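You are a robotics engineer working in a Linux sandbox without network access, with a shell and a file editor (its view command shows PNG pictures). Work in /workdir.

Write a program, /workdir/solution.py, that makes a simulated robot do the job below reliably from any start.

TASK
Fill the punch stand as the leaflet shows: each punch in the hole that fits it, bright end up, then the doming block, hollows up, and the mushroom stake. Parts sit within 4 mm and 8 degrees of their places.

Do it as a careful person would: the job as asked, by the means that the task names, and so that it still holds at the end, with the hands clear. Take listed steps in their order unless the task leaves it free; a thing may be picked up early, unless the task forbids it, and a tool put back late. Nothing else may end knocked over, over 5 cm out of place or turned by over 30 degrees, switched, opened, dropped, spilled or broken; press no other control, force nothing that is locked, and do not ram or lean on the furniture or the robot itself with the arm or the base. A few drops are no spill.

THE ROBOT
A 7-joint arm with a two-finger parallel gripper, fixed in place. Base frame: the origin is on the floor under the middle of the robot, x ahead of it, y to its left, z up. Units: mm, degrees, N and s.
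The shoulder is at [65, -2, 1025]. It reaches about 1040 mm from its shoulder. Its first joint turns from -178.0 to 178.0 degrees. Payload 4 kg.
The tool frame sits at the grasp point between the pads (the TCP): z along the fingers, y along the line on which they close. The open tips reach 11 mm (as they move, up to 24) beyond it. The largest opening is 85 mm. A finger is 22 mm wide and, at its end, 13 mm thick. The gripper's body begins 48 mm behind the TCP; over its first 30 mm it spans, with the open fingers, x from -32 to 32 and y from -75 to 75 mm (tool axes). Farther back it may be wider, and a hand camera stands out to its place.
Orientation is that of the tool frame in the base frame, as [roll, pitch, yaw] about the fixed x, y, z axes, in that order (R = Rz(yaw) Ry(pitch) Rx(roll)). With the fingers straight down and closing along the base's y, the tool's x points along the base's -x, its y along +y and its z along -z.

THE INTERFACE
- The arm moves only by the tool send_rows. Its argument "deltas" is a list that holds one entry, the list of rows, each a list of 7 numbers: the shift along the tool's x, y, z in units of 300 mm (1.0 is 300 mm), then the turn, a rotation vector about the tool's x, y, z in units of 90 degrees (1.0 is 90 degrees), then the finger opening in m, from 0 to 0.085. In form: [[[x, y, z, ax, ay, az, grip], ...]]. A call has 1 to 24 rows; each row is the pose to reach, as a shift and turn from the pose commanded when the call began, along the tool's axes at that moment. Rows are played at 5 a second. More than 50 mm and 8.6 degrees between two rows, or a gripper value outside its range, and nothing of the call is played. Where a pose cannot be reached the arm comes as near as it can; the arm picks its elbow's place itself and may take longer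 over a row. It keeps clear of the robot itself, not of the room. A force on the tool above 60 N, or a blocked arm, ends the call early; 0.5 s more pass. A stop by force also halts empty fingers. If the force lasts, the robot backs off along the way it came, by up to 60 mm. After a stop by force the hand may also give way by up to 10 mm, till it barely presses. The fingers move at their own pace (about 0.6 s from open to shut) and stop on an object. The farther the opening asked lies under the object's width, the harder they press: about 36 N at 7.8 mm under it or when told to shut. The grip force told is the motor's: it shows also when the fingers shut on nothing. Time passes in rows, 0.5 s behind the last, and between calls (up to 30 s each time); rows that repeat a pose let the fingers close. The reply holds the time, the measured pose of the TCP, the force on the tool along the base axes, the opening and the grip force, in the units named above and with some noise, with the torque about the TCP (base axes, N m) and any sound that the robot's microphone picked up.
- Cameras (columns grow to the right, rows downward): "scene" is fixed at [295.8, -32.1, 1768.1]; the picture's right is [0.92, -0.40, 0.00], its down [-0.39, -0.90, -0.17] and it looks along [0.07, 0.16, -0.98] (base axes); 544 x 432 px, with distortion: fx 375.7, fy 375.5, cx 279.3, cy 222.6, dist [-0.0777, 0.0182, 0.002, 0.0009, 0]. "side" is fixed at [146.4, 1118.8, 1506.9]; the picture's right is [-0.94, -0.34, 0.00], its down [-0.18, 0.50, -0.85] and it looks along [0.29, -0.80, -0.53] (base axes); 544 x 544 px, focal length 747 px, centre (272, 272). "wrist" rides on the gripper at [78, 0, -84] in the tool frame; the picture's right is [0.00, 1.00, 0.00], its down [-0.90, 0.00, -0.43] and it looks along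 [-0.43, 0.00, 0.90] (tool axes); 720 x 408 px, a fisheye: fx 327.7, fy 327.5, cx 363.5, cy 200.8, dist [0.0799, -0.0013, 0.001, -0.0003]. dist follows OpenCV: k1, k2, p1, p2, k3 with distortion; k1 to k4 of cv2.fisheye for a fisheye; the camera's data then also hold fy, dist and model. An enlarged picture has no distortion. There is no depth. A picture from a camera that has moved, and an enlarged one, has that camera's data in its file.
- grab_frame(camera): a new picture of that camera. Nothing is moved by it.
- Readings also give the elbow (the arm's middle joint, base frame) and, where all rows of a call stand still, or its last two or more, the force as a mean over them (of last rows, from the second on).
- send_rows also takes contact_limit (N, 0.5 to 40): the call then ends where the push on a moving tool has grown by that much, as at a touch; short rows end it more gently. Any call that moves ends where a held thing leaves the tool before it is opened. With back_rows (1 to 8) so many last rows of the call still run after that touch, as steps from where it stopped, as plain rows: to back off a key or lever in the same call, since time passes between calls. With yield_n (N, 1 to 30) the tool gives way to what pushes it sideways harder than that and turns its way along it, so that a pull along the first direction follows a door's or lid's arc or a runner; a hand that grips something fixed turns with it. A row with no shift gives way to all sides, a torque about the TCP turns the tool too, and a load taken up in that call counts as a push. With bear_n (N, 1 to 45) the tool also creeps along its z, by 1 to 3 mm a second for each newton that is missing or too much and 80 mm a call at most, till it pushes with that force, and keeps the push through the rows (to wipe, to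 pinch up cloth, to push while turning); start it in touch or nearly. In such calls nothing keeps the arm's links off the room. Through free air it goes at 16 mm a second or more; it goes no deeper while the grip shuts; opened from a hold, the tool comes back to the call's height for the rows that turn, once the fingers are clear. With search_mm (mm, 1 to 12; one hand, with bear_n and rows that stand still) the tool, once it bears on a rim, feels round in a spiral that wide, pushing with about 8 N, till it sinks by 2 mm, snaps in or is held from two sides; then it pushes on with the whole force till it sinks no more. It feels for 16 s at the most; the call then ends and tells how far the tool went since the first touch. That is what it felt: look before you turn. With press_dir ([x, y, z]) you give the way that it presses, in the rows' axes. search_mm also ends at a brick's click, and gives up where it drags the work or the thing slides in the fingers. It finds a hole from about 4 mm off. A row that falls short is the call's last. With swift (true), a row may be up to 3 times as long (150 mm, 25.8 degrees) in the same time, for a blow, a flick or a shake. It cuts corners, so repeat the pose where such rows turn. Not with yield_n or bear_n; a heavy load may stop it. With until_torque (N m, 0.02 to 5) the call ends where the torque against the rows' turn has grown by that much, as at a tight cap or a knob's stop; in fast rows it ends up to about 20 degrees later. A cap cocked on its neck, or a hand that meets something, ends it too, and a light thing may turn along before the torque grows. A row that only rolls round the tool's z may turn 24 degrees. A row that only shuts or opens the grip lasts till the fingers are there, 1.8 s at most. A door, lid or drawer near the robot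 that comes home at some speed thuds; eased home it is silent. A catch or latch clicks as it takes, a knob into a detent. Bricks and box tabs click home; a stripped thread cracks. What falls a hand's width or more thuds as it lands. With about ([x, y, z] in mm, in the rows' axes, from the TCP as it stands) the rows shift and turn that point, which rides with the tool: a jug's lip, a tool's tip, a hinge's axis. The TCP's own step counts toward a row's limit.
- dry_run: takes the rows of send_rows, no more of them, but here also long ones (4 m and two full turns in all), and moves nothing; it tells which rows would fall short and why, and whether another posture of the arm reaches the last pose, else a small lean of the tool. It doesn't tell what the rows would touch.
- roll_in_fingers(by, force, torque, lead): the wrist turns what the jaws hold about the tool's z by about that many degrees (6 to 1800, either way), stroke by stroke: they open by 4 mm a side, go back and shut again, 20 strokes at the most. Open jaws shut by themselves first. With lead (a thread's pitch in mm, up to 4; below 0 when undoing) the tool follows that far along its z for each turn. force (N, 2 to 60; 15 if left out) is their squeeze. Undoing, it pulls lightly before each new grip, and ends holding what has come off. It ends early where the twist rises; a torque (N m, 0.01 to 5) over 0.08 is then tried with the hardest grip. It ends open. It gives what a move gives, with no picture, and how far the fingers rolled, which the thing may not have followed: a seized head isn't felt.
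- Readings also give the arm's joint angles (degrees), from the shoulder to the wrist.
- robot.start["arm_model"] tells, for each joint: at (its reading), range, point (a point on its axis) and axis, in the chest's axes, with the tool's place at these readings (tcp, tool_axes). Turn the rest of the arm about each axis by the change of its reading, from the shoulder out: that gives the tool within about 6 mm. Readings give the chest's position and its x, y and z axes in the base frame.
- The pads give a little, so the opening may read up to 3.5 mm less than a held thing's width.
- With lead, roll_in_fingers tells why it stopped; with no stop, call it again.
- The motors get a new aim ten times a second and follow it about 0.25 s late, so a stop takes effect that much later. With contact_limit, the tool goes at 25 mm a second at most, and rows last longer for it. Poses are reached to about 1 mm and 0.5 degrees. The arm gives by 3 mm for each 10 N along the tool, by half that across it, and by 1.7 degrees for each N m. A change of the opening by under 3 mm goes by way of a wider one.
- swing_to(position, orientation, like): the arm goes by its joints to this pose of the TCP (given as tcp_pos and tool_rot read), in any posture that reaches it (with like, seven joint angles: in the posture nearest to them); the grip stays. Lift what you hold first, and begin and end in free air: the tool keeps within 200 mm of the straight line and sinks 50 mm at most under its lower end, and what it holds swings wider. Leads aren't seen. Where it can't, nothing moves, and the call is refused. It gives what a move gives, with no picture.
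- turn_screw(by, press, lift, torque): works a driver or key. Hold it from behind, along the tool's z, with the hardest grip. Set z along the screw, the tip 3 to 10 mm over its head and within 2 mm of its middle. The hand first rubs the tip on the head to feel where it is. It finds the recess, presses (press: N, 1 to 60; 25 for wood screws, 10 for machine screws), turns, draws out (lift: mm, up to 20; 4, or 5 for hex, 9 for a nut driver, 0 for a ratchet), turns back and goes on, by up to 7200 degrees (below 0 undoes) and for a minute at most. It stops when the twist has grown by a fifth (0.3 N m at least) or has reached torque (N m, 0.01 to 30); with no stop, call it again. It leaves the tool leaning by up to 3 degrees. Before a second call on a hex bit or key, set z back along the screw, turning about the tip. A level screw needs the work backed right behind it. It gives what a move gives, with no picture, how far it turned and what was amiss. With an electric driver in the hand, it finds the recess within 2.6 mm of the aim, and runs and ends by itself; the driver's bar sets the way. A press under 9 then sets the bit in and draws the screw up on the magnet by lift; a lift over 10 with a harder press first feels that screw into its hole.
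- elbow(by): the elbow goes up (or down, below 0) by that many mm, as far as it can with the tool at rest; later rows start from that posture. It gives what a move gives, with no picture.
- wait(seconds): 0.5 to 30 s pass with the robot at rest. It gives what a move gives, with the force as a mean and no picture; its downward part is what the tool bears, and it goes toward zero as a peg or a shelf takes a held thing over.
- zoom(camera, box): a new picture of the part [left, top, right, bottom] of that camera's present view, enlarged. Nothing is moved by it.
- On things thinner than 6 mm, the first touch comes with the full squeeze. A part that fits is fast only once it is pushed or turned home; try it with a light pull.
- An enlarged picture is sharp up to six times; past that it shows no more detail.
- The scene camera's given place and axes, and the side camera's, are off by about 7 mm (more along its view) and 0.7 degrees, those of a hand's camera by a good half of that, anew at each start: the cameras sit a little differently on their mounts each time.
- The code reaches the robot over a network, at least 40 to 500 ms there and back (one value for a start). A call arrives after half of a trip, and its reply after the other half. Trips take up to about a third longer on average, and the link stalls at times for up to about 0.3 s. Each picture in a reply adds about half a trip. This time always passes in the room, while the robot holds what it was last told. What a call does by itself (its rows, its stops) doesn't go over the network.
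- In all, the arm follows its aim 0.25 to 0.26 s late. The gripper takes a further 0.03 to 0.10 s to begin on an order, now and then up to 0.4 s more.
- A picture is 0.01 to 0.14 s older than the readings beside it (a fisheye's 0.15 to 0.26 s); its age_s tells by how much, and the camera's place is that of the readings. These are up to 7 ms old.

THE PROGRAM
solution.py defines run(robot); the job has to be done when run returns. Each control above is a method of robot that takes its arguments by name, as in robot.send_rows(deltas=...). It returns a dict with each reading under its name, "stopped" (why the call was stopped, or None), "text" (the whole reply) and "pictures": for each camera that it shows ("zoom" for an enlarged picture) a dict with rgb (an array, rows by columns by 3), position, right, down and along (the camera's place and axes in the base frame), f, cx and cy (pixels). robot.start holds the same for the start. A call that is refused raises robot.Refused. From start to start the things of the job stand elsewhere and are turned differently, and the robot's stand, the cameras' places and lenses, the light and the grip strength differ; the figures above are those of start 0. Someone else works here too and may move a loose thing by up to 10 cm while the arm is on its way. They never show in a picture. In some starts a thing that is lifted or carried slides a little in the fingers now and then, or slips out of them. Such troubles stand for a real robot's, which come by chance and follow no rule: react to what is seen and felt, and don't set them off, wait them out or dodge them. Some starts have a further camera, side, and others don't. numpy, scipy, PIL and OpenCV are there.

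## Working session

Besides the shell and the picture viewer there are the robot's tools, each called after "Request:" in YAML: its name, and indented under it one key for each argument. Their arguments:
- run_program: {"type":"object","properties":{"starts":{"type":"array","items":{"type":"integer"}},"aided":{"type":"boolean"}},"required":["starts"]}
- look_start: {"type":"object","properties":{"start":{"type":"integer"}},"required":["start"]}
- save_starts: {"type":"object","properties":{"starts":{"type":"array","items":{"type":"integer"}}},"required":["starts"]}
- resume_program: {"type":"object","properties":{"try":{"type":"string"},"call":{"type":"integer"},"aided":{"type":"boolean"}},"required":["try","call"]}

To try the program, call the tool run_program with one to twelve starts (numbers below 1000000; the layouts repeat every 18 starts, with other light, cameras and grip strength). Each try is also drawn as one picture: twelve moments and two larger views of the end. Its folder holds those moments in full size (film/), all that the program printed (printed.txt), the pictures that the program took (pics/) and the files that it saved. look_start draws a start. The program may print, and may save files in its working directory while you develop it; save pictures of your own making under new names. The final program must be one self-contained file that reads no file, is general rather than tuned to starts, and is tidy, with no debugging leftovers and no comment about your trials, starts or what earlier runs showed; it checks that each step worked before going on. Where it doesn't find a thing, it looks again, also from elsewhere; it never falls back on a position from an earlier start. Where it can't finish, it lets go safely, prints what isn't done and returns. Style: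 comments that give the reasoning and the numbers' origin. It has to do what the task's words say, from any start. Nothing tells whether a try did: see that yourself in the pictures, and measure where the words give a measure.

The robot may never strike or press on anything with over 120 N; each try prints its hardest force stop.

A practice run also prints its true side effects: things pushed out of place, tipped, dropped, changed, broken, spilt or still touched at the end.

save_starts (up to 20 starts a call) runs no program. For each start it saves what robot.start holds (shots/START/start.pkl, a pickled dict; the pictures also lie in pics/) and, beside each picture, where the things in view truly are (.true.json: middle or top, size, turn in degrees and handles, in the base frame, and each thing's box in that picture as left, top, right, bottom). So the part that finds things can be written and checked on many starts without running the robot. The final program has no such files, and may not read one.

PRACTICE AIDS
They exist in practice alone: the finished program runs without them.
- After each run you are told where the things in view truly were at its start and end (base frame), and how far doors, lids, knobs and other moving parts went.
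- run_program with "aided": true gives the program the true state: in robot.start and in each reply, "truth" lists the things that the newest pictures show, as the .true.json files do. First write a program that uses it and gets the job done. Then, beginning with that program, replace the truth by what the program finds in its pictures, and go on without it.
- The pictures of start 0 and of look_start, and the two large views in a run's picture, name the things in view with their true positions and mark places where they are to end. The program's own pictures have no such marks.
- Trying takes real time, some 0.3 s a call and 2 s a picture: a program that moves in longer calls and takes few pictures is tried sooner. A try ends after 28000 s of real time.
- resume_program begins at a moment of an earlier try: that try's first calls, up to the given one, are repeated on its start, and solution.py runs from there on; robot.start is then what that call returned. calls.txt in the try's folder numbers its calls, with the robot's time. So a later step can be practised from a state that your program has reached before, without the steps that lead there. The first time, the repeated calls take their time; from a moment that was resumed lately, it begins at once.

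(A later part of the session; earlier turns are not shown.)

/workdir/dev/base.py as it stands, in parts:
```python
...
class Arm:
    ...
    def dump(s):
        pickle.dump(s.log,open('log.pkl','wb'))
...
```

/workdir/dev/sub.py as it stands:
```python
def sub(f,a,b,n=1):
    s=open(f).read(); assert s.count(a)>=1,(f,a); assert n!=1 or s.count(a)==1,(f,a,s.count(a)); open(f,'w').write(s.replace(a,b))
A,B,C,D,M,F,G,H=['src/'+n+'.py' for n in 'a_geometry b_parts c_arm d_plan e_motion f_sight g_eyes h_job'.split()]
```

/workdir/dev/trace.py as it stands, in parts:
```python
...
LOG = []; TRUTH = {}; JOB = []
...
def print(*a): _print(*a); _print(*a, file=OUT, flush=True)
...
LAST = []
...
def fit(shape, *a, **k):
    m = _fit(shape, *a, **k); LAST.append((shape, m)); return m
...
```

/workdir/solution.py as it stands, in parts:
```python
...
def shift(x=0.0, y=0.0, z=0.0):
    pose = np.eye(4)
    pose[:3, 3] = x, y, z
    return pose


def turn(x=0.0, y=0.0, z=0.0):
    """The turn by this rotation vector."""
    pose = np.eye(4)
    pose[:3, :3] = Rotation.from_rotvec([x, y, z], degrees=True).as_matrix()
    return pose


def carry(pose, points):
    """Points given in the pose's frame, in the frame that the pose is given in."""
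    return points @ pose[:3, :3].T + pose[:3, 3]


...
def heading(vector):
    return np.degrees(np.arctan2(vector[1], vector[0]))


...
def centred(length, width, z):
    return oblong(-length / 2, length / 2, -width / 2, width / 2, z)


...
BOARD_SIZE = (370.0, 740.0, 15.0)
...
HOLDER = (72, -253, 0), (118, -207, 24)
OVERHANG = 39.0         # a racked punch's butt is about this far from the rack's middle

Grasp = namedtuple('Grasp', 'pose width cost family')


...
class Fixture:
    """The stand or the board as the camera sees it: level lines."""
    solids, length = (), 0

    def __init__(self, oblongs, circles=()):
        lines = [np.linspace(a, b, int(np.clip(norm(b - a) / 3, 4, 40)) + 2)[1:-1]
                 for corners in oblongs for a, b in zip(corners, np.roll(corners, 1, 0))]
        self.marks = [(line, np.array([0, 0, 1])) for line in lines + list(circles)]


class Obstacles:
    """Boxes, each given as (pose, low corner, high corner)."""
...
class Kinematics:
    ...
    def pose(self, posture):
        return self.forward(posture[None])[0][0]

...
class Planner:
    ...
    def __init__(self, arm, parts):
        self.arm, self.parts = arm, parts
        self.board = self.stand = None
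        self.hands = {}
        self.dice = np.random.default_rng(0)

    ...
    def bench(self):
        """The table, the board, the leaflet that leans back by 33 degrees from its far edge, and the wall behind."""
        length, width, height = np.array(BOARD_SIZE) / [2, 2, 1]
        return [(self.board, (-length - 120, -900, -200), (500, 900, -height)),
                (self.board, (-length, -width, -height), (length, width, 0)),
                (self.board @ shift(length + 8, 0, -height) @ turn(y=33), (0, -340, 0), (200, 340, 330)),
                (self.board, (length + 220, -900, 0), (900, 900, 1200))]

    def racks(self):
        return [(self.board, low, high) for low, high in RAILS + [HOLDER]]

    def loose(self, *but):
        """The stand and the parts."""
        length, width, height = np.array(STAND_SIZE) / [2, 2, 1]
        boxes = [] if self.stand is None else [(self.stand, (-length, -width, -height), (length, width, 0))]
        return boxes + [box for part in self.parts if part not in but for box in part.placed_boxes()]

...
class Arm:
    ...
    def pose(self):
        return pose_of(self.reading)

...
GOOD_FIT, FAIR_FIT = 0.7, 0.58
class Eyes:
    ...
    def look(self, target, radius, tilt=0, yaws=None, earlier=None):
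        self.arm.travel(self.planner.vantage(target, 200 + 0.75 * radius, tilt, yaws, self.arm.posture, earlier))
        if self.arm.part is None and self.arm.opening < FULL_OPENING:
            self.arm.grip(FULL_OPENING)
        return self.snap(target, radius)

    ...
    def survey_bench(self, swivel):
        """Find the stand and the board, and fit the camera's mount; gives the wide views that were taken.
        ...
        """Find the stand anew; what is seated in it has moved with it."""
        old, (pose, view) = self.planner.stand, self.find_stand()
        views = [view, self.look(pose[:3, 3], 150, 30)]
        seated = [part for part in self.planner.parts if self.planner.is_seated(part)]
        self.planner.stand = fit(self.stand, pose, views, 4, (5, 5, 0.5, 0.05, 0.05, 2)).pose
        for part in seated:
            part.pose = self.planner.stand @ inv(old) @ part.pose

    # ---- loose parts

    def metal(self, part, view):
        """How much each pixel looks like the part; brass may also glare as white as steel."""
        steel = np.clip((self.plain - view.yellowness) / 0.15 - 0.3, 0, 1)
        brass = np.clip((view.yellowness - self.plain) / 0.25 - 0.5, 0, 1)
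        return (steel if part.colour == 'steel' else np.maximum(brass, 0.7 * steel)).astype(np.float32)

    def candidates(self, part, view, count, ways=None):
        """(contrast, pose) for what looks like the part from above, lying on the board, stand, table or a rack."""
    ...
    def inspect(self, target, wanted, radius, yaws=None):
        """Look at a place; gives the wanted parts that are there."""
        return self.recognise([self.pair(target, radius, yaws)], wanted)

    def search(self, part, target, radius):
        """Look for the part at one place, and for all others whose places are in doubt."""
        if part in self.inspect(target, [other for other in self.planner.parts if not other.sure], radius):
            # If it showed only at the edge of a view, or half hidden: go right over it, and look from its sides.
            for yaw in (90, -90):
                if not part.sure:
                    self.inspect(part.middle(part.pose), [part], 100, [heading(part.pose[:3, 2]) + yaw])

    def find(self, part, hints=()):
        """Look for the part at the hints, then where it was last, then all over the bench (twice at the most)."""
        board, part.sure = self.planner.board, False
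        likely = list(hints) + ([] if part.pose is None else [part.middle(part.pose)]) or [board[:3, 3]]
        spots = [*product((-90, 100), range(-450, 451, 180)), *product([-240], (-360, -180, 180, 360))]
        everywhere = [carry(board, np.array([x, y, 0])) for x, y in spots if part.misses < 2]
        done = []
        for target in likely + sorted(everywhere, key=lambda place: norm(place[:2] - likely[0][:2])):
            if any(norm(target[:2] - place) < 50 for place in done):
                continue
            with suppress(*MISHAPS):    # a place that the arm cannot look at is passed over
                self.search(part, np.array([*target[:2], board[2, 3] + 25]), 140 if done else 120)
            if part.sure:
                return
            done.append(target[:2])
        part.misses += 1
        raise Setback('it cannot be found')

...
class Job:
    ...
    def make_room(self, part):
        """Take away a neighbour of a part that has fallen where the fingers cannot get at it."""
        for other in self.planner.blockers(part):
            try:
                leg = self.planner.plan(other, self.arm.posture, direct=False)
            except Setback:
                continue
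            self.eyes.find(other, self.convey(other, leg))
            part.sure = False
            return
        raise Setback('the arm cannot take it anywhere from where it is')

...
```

View /tmp/a.png

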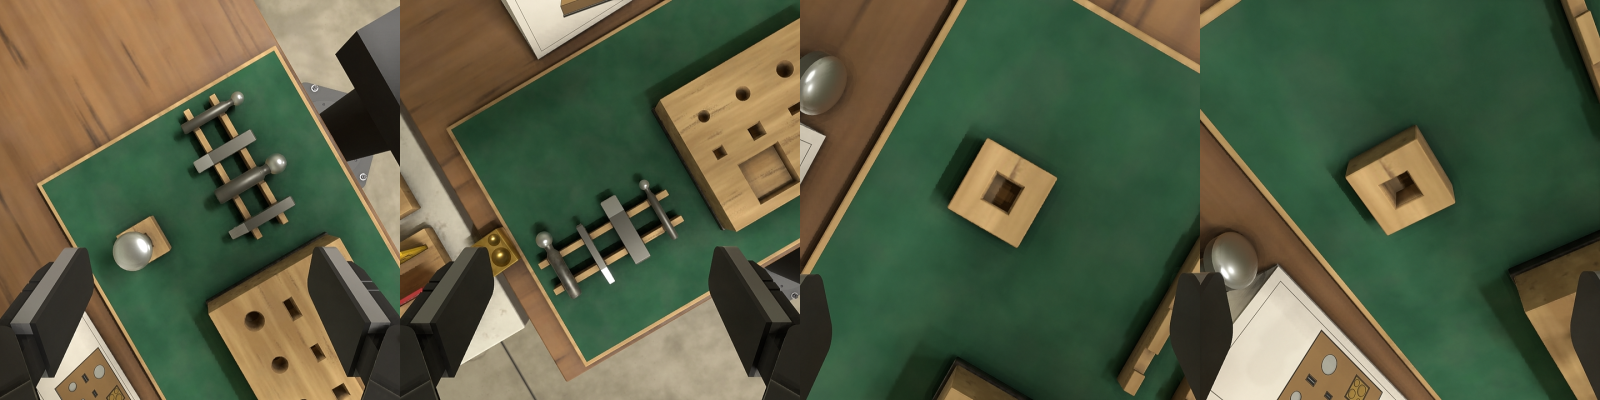

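```bash
cd /workdir && export OMP_NUM_THREADS=1 OPENBLAS_NUM_THREADS=1 && cp -r src bak/src_c && python3 - <<'E'
exec(open('dev/sub.py').read())
sub(B,"""OVERHANG = 39.0         # a racked punch's butt is about this far from the rack's middle
""","""OVERHANG = 39.0         # a racked punch's butt is about this far from the rack's middle
# The leaflet's frame: middle of its front edge on the table.  It stands loose behind the board and leans back.
LEAFLET_SIZE, LEAFLET_LEAN = (316.0, 420.0), 33.0
""")
sub(D,"self.board = self.stand = None","self.board = self.stand = self.leaflet = None")
sub(D,'''        """The table, the board, the leaflet that leans back by 33 degrees from its far edge, and the wall behind."""
        length, width, height = np.array(BOARD_SIZE) / [2, 2, 1]
''','''        """The table, the board, the leaflet and the wall behind it."""
        length, width, height = np.array(BOARD_SIZE) / [2, 2, 1]
        if self.leaflet is None:
            # Unless it has been measured, all the room is kept free in which it may stand.
            foot, half = self.board @ shift(length + 8, 0, -height), 340
        else:
            foot, half = self.leaflet @ shift(x=-4), LEAFLET_SIZE[1] / 2 + 4
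''')
sub(D,"(self.board @ shift(length + 8, 0, -height) @ turn(y=33), (0, -340, 0), (200, 340, 330)),","(foot @ turn(y=LEAFLET_LEAN), (0, -half, 0), (200, half, LEAFLET_SIZE[0] + 14)),")
sub(B,'''"""The stand or the board as the camera sees it: level lines."""''','''"""The stand, the board or the leaflet as the camera sees it: lines that show from above."""''')
sub(G,'''    # ---- loose parts
''','''    def measure_leaflet(self):
        """Fit the leaflet's outline, so that the hand may work next to it; gives whether that has told something new."""
        planner, board = self.planner, self.planner.board
        if planner.leaflet is not None:
            return False
        face = carry(turn(y=LEAFLET_LEAN - 90), centred(*LEAFLET_SIZE, 0) + [LEAFLET_SIZE[0] / 2, 0, 0])
        # It is expected some 30 behind the board and within 100 of its middle; one view goes to each end.
        views = [self.look(carry(board, np.array([240, y, 20])), 160, 30, [heading(board[:3, 0])]) for y in (-210, 210)]
        screens = Obstacles(planner.racks() + planner.loose())
        best = max((fit(Fixture([face]), board @ shift(215, y, -BOARD_SIZE[2]), views, 20, (20, 20, 0.01, 0.01, 0.01, 4),
                        screens) for y in range(-100, 101, 20)), key=lambda match: match.score)
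        if best.quality > GOOD_FIT and best.support > 12:
            planner.leaflet = best.pose
        return planner.leaflet is not None

    # ---- loose parts
''')
sub(G,'''        if part in self.inspect(target, [other for''','''        if carry(inv(self.planner.board), target)[0] > BOARD_SIZE[0] / 2:
            self.measure_leaflet()
        if part in self.inspect(target, [other for''')
sub(G,"*product([-240], (-360, -180, 180, 360))]","*product((-240, 270), (-400, -220, 220, 400))]")
sub(H,'''        """Take away a neighbour of a part that has fallen where the fingers cannot get at it."""
''','''        """For a part that has fallen where the fingers cannot get at it: take away a neighbour that is in the way.

        First the leaflet is measured, as the room that was kept free for it may be all that is lacking.
        """
        if self.eyes.measure_leaflet():
            return
''')
E
awk 'length>120 {print FILENAME FNR": "length}' src/*.py; cat src/*.py dev/trace.py > solution.py; cat >> solution.py <<'E'
def run(robot):
    job = Job(robot); e = job.eyes; e.survey_bench(0); LAST.clear(); r = e.measure_leaflet()
    t = TRUTH['leaflet']; ms = sorted([m for s, m in LAST], key=lambda m: -m.score); m = ms[0]
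    print(r, 'true centre in fitted frame', carry(inv(m.pose), np.array(t['centre'])), 'yaw err %.1f' % (heading(m.pose[:3, 0]) - 90 - t['yaw']), [(round(m.score), round(float(m.quality), 2), round(m.support)) for m in ms[:6]])
    for v in LOG[-2:]: pass
    pickle.dump(LOG, open('log.pkl', 'wb'))
E
```

```text
src/g_eyes.py116: 121
src/g_eyes.py124: 121
```

Request:
run_program:
  starts: [13,8,15]
  aided: true

```text
start 13: the program ran to its end; ended at 105 s after 43 calls; force stops 0; side effects: none; picture: runs/018_start13/film.png
truly, at the start (base frame, mm): medium doming punch middle [407.0, 528.0, 767.0], turned -90.0 degrees; narrow liner middle [394.0, 481.0, 763.0], turned 90.0 degrees; broad planisher middle [402.0, 433.0, 763.0], turned -90.0 degrees; tiny doming punch middle [403.0, 384.0, 764.0], turned -90.0 degrees; wide liner middle [402.0, 19.0, 765.0], turned -90.0 degrees; big doming punch middle [389.0, -31.0, 769.0], turned 90.0 degrees; slim planisher middle [400.0, -77.0, 762.0], turned -90.0 degrees; small doming punch middle [389.0, -126.0, 765.0], turned 90.0 degrees; doming block middle [459.0, 599.0, 743.0], turned 5.0 degrees; mushroom stake middle [547.0, -28.0, 791.0], turned -90.0 degrees; punch stand middle [427.0, 202.0, 767.0], turned -90.0 degrees; green work board middle [452.0, 202.0, 749.0], turned -90.0 degrees
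truly, at the end (base frame, mm): medium doming punch middle [407.0, 528.0, 767.0], turned -90.0 degrees; narrow liner middle [394.0, 481.0, 763.0], turned 90.0 degrees; broad planisher middle [402.0, 433.0, 763.0], turned -90.0 degrees; tiny doming punch middle [403.0, 384.0, 764.0], turned -90.0 degrees; wide liner middle [402.0, 19.0, 765.0], turned -90.0 degrees; big doming punch middle [389.0, -31.0, 769.0], turned 90.0 degrees; slim planisher middle [400.0, -77.0, 762.0], turned -90.0 degrees; small doming punch middle [389.0, -126.0, 765.0], turned 90.0 degrees; doming block middle [459.0, 599.0, 743.0], turned 5.0 degrees; mushroom stake middle [547.0, -28.0, 791.0], turned -90.0 degrees; leaflet middle [760.0, 212.0, 863.0], turned -88.0 degrees; divider middle [665.0, 678.0, 768.0], turned -90.0 degrees; punch stand middle [427.0, 202.0, 767.0], turned -90.0 degrees; green work board middle [452.0, 202.0, 749.0], turned -90.0 degrees; yellow name plate middle [513.0, 705.0, 766.0], turned -90.0 degrees; slotted block middle [665.0, 700.0, 740.0], turned -90.0 degrees
True true centre in fitted frame [ 93.4   0.2 133.1] yaw err -0.2 [(34, 0.99, 16), (34, 0.99, 16), (33, 0.97, 17), (13, 0.62, 16), (10, 0.57, 14), (9, 0.56, 16)]

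start 8: the program ran to its end; ended at 86 s after 39 calls; force stops 0; side effects: none; picture: runs/018_start8/film.png
truly, at the start (base frame, mm): medium doming punch middle [607.0, 427.0, 767.0], turned -90.0 degrees; narrow liner middle [595.0, 381.0, 763.0], turned 90.0 degrees; broad planisher middle [602.0, 333.0, 763.0], turned -90.0 degrees; tiny doming punch middle [603.0, 284.0, 764.0], turned -90.0 degrees; wide liner middle [602.0, -81.0, 765.0], turned -90.0 degrees; big doming punch middle [589.0, -131.0, 769.0], turned 90.0 degrees; slim planisher middle [600.0, -177.0, 762.0], turned -90.0 degrees; small doming punch middle [589.0, -226.0, 765.0], turned 90.0 degrees; doming block middle [758.0, 372.0, 758.0], turned 9.0 degrees; mushroom stake middle [747.0, -128.0, 791.0], turned -90.0 degrees; punch stand middle [627.0, 102.0, 767.0], turned -90.0 degrees; green work board middle [652.0, 102.0, 749.0], turned -90.0 degrees
truly, at the end (base frame, mm): medium doming punch middle [607.0, 427.0, 767.0], turned -90.0 degrees; narrow liner middle [595.0, 381.0, 763.0], turned 90.0 degrees; broad planisher middle [602.0, 333.0, 763.0], turned -90.0 degrees; tiny doming punch middle [603.0, 284.0, 764.0], turned -90.0 degrees; wide liner middle [602.0, -81.0, 765.0], turned -90.0 degrees; big doming punch middle [589.0, -131.0, 769.0], turned 90.0 degrees; slim planisher middle [600.0, -177.0, 762.0], turned -90.0 degrees; small doming punch middle [589.0, -226.0, 765.0], turned 90.0 degrees; doming block middle [758.0, 372.0, 758.0], turned 9.0 degrees; mushroom stake middle [747.0, -128.0, 791.0], turned -90.0 degrees; punch stand middle [627.0, 102.0, 767.0], turned -90.0 degrees; green work board middle [652.0, 102.0, 749.0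], turned -90.0 degrees; divider middle [865.0, 578.0, 768.0], turned -90.0 degrees; yellow name plate middle [713.0, 605.0, 766.0], turned -90.0 degrees; red name plate middle [665.0, 605.0, 766.0], turned -90.0 degrees; plate block middle [665.0, 605.0, 740.0], turned -90.0 degrees
True true centre in fitted frame [ 91.9   2.  134.1] yaw err -0.4 [(30, 0.94, 20), (30, 0.94, 20), (12, 0.66, 6), (9, 0.55, 12), (6, 0.5, 10), (5, 0.48, 11)]

start 15: the program ran to its end; ended at 92 s after 37 calls; force stops 0; side effects: none; picture: runs/018_start15/film.png
truly, at the start (base frame, mm): medium doming punch middle [457.0, 428.0, 767.0], turned -90.0 degrees; narrow liner middle [444.0, 381.0, 763.0], turned 90.0 degrees; broad planisher middle [452.0, 333.0, 763.0], turned -90.0 degrees; tiny doming punch middle [453.0, 284.0, 764.0], turned -90.0 degrees; wide liner middle [452.0, -81.0, 765.0], turned -90.0 degrees; big doming punch middle [439.0, -131.0, 769.0], turned 90.0 degrees; slim planisher middle [450.0, -177.0, 762.0], turned -90.0 degrees; small doming punch middle [439.0, -226.0, 765.0], turned 90.0 degrees; doming block middle [537.0, 273.0, 758.0], turned 3.0 degrees; mushroom stake middle [597.0, -128.0, 791.0], turned -90.0 degrees; punch stand middle [477.0, 102.0, 767.0], turned -90.0 degrees; green work board middle [502.0, 102.0, 749.0], turned -90.0 degrees; leaflet middle [810.0, 15.0, 863.0], turned -89.0 degrees
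truly, at the end (base frame, mm): medium doming punch middle [457.0, 428.0, 767.0], turned -90.0 degrees; narrow liner middle [444.0, 381.0, 763.0], turned 90.0 degrees; broad planisher middle [452.0, 333.0, 763.0], turned -90.0 degrees; tiny doming punch middle [453.0, 284.0, 764.0], turned -90.0 degrees; wide liner middle [452.0, -81.0, 765.0], turned -90.0 degrees; big doming punch middle [439.0, -131.0, 769.0], turned 90.0 degrees; slim planisher middle [450.0, -177.0, 762.0], turned -90.0 degrees; small doming punch middle [439.0, -226.0, 765.0], turned 90.0 degrees; doming block middle [537.0, 273.0, 758.0], turned 3.0 degrees; mushroom stake middle [597.0, -128.0, 791.0], turned -90.0 degrees; divider middle [715.0, 578.0, 768.0], turned -90.0 degrees; punch stand middle [477.0, 102.0, 767.0], turned -90.0 degrees; green work board middle [502.0, 102.0, 749.0], turned -90.0 degrees; leaflet middle [810.0, 15.0, 863.0], turned -89.0 degrees; yellow name plate middle [563.0, 605.0, 766.0], turned -90.0 degrees; slotted block middle [715.0, 600.0, 740.0], turned -90.0 degrees
True true centre in fitted frame [ 94.    3.6 133.3] yaw err 0.3 [(19, 0.73, 17), (19, 0.73, 17), (12, 0.6, 11), (11, 0.59, 11), (6, 0.51, 9), (5, 0.49, 11)]
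```

```bash
cd /workdir && cp bak/final_c.py solution.py
```

```text
(no output)
```

```bash
cd /workdir && md5sum solution.py bak/final_c.py && cat bak/src_c/*.py | md5sum && wc -l src/*.py && diff -r bak/src_c src
```

```text
c70be8c79a89be474aceed5ef7d3d31d  solution.py
c70be8c79a89be474aceed5ef7d3d31d  bak/final_c.py
c70be8c79a89be474aceed5ef7d3d31d  -
  135 src/a_geometry.py
  246 src/b_parts.py
  100 src/c_arm.py
  325 src/d_plan.py
  100 src/e_motion.py
  180 src/f_sight.py
  284 src/g_eyes.py
  225 src/h_job.py
 1595 total
diff -r bak/src_c/b_parts.py src/b_parts.py
16a17,18
> # The leaflet's frame: middle of its front edge on the table.  It stands loose behind the board and leans back.
> LEAFLET_SIZE, LEAFLET_LEAN = (316.0, 420.0), 33.0
205c207
<     """The stand or the board as the camera sees it: level lines."""
---
>     """The stand, the board or the leaflet as the camera sees it: lines that show from above."""
diff -r bak/src_c/d_plan.py src/d_plan.py
23c23
<         self.board = self.stand = None
---
>         self.board = self.stand = self.leaflet = None
36c36
<         """The table, the board, the leaflet that leans back by 33 degrees from its far edge, and the wall behind."""
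---
>         """The table, the board, the leaflet and the wall behind it."""
37a38,42
>         if self.leaflet is None:
>             # Unless it has been measured, all the room is kept free in which it may stand.
>             foot, half = self.board @ shift(length + 8, 0, -height), 340
>         else:
>             foot, half = self.leaflet @ shift(x=-4), LEAFLET_SIZE[1] / 2 + 4
40c45
<                 (self.board @ shift(length + 8, 0, -height) @ turn(y=33), (0, -340, 0), (200, 340, 330)),
---
>                 (foot @ turn(y=LEAFLET_LEAN), (0, -half, 0), (200, half, LEAFLET_SIZE[0] + 14)),
diff -r bak/src_c/g_eyes.py src/g_eyes.py
114a115,129
>     def measure_leaflet(self):
>         """Fit the leaflet's outline, so that the hand may work next to it; gives whether that has told something new."""
>         planner, board = self.planner, self.planner.board
>         if planner.leaflet is not None:
>             return False
>         face = carry(turn(y=LEAFLET_LEAN - 90), centred(*LEAFLET_SIZE, 0) + [LEAFLET_SIZE[0] / 2, 0, 0])
>         # It is expected some 30 behind the board and within 100 of its middle; one view goes to each end.
>         views = [self.look(carry(board, np.array([240, y, 20])), 160, 30, [heading(board[:3, 0])]) for y in (-210, 210)]
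>         screens = Obstacles(planner.racks() + planner.loose())
>         best = max((fit(Fixture([face]), board @ shift(215, y, -BOARD_SIZE[2]), views, 20, (20, 20, 0.01, 0.01, 0.01, 4),
>                         screens) for y in range(-100, 101, 20)), key=lambda match: match.score)
>         if best.quality > GOOD_FIT and best.support > 12:
>             planner.leaflet = best.pose
>         return planner.leaflet is not None
> 
211a227,228
>         if carry(inv(self.planner.board), target)[0] > BOARD_SIZE[0] / 2:
>             self.measure_leaflet()
222c239
<         spots = [*product((-90, 100), range(-450, 451, 180)), *product([-240], (-360, -180, 180, 360))]
---
>         spots = [*product((-90, 100), range(-450, 451, 180)), *product((-240, 270), (-400, -220, 220, 400))]
diff -r bak/src_c/h_job.py src/h_job.py
153c153,158
<         """Take away a neighbour of a part that has fallen where the fingers cannot get at it."""
---
>         """For a part that has fallen where the fingers cannot get at it: take away a neighbour that is in the way.
> 
>         First the leaflet is measured, as the room that was kept free for it may be all that is lacking.
>         """
>         if self.eyes.measure_leaflet():
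>             return
```

```bash
cd /workdir && ls runs | tail -30 && ls keep dev && cat dev/trace.py && cat dev/sub.py
```

```text
013_start73150
014_start104401
014_start115634
014_start127789
014_start138968
014_start81010
014_start92354
015_start140004
015_start251103
015_start362218
015_start473333
015_start584455
015_start695537
016_start251103
016_start473333
017_start706109
017_start717234
017_start728343
017_start739451
017_start750558
017_start761667
017_start772774
017_start783885
017_start794996
017_start806104
017_start817214
017_start828319
018_start13
018_start15
018_start8
dev:
aided1.py
base.py
c1.py
endpics.py
ev.py
exp1.py
exp2.py
k1.py
k2.py
k3.py
k4.py
k5.py
k6.py
k7.py
last_full.py
m1.py
m2.py
m3.py
m4.py
m5.py
m6.py
meas.py
mont.py
p0.py
p1.py
p2.py
p3.py
p4.py
p5.py
p6.py
q1.py
q2.py
q3.py
q4.py
q5.py
r1.py
r2.py
s1.py
s2.py
s3.py
s4.py
sheet.py
show.py
sub.py
trace.py
truth.py
x11.npy

keep:
015_start251103
015_start473333
017_start828319


# ---- development only: tracing
import pickle, time, traceback, functools
np.set_printoptions(precision=1, suppress=True, linewidth=200)
LOG = []; TRUTH = {}; JOB = []
OUT = open('trace.txt', 'w'); _print = print
def print(*a): _print(*a); _print(*a, file=OUT, flush=True)
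def P(*a): _print('%6.1f' % JOB[0].arm.reading['t'], *a, file=OUT, flush=True)
def Q(*a): _print(*a, file=OUT, flush=True)
def wrap(cls, name):
    def deco(f):
        old = getattr(cls, name)
        setattr(cls, name, lambda self, *a, **k: f(old, self, *a, **k))
    return deco
def terr(p):
    t = TRUTH.get(p.name)
    return '' if t is None or p.pose is None else f"err {p.middle(p.pose) - t['centre']} tilt {t['tilt']} yaw {t['yaw']}"
def desc(p):
    B = JOB[0].planner.board
    if p.pose is None: return 'nowhere'
    return f"at {p.middle(p.pose)} board {carry(inv(B), p.middle(p.pose))} axis {B[:3,:3].T @ p.pose[:3,2]} sure {p.sure} {terr(p)}"
@wrap(Job, '__init__')
def _(old, self, robot): old(self, robot); JOB.append(self)
@wrap(Eyes, 'picture')
def _(old, self, camera, box):
    r = self.arm.robot.zoom(camera=camera, box=[int(e) for e in box]); p = r['pictures']['zoom']
    for t in r.get('truth') or []: TRUTH[t['name']] = t
    q = dict(p); q['png'] = cv2.imencode('.jpg', q.pop('rgb'), [cv2.IMWRITE_JPEG_QUALITY, 97, cv2.IMWRITE_JPEG_SAMPLING_FACTOR, cv2.IMWRITE_JPEG_SAMPLING_FACTOR_444])[1]
    pl = self.planner; stack = [f.name for f in traceback.extract_stack() if f.name not in ('_', '<lambda>')]
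    LOG.append(dict(tag=[n for n in stack if n not in ('snap', 'look', 'picture', 'pair')][-1], t=self.arm.reading['t'], pic=q, tool=self.arm.pose, width=self.arm.width, truth=r.get('truth'), poses=[x.pose for x in pl.parts],
        sure=[x.sure for x in pl.parts], notches=[x.notch for x in pl.parts], stand=pl.stand, board=pl.board, mount=self.mount, plain=self.plain, posture=self.arm.posture,
        k=pl.parts.index(self.arm.part) if self.arm.part else '', grasp=tuple(self.arm.grasp) if self.arm.part else None))
    return p
@wrap(Eyes, 'snap')
def _(old, self, target, radius):
    v = old(self, target, radius); LOG[-1].update(target=target, radius=radius); return v
LAST = []
_fit = fit
def fit(shape, *a, **k):
    m = _fit(shape, *a, **k); LAST.append((shape, m)); return m
@wrap(Eyes, 'survey_bench')
def _(old, self, sw):
    LAST.clear()
    try: return old(self, sw)
    finally: P('bench', self.planner.stand[:3, 3] if self.planner.stand is not None else None, 'mount', *difference(np.eye(4), self.mount), 'q', [round(float(m.quality), 2) for s, m in LAST], 'board', *(difference(self.planner.stand, self.planner.board) if self.planner.stand is not None else ()))
@wrap(Eyes, 'recognise')
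def _(old, self, views, wanted):
    LAST.clear(); t = time.process_time(); found = old(self, views, wanted)
    P('recognise #%d' % (len(LOG) - 2), views[-1][0].target, len(LAST), 'fits', round(time.process_time() - t), 's')
    for p in wanted:
        ms = sorted([m for s, m in LAST if s is p], key=lambda m: -m.score)
        if p in found or p.pose is not None: Q('         ', p.name[:12], [(round(m.score), round(float(m.quality), 2), round(m.support)) for m in ms[:2]], desc(p) if p in found else 'NOT FOUND')
    return found
@wrap(Eyes, 'confirm')
def _(old, self, part, *a):
    LAST.clear(); r = old(self, part, *a); m = LAST[-1][1]; h = shift(z=part.length / 2)
    P('  confirm #%d' % (len(LOG) - 1), 'ok' if r else 'NO', round(float(m.quality), 2), round(m.score), *difference(part.pose @ h, m.pose @ h), terr(part)); return r
@wrap(Eyes, 'stand_has_moved')
def _(old, self, view):
    r = old(self, view); m = LAST[-1][1]; P('  stand', 'NO' if r else 'ok', round(float(m.quality), 2), m.count, difference(self.planner.stand, m.pose)[0]); return r
@wrap(Eyes, 'measure_grasp')
def _(old, self, view):
    LAST.clear(); n = len(LOG) - 1; g = old(self, view); part = self.arm.part; before = terr(part); keep = part.pose; part.pose = self.arm.pose @ inv(g.pose)
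    P('  grasp #%d' % n, len(LAST), 'q0 %.2f q1 %.2f best %.2f' % (LAST[0][1].quality, LAST[:2][-1][1].quality, max(m.quality for s, m in LAST)), *difference(self.arm.grasp.pose, g.pose), 'w', self.arm.width, before[:22], '->', terr(part)); part.pose = keep
    return g
@wrap(Planner, 'plan')
def _(old, self, part, now, held=None, direct=True):
    t = time.process_time(); leg = old(self, part, now, held, direct); g = leg.grasp
    P('PLAN' if not held else 'REPLAN', part.name, 'seat' if leg.seated else 'REST', g.family, 'tip', (inv(turn(z=g.family[0])) @ g.pose @ shift(z=fingertip(g.width)))[[0, 2], 3], 'cost %.1f' % g.cost, 'short', leg.short, leg.before.round(), leg.over.round(), round(time.process_time() - t), 's')
    return leg
@wrap(Arm, 'call')
def _(old, self, control, **k):
    t0 = self.reading['t']
    try: r = old(self, control, **k)
    except Setback as e:
        P('  !', type(e).__name__, control, e, 'since', t0, self.reading['tcp_pos'], self.posture.round(), np.round(k.get('like', [])), k.get('position', '')); raise
    if r or 'search_mm' in k: P('  stop', control, str(r)[:110], self.reading['tcp_pos'], 'F', self.reading['force'], self.reading['text'][-250:].replace('\n', ' | ') if 'search_mm' in k else '')
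    if 'like' in k and np.abs(self.posture - k['like']).max() > 12: P('  posture off', self.posture.round(), np.round(k['like']))
    if 'sound' in self.reading['text']: P('  sound', [l for l in self.reading['text'].split('\n') if 'sound' in l])
    return r
@wrap(Job, 'pick')
def _(old, self, part, leg):
    old(self, part, leg); P('  lifted w', self.arm.width, 'of', leg.grasp.width, *difference(leg.grasp.pose, self.arm.grasp.pose))
@wrap(Job, 'lower')
def _(old, self, part, leg):
    r = old(self, part, leg); P('  lowered', r, 'short', leg.short, 'left', (part.pose - leg.goal)[:3, 3], 'F', self.arm.reading['force']); return r
_run = run
def run(robot):
    try: _run(robot)
    except BaseException: print(traceback.format_exc())
    finally:
        job = JOB[0]
        try:
            job.eyes.picture('scene', (0, 0, 544, 432))
            for p in job.parts:
                t = TRUTH.get(p.name)
                if t: Q('FINAL', p.name, (np.array(t['centre']) - p.middle(p.seats(job.planner.stand)[0])), 'tilt', t['tilt'], 'yaw', round((t['yaw'] + 90 - heading(job.planner.stand[:3, 0]) + 180) % 360 - 180))
        except Exception as e: print(e)
        P('end, cpu', round(time.process_time())); pickle.dump(LOG, open('log.pkl', 'wb'))
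def sub(f,a,b,n=1):
    s=open(f).read(); assert s.count(a)>=1,(f,a); assert n!=1 or s.count(a)==1,(f,a,s.count(a)); open(f,'w').write(s.replace(a,b))
A,B,C,D,M,F,G,H=['src/'+n+'.py' for n in 'a_geometry b_parts c_arm d_plan e_motion f_sight g_eyes h_job'.split()]
```

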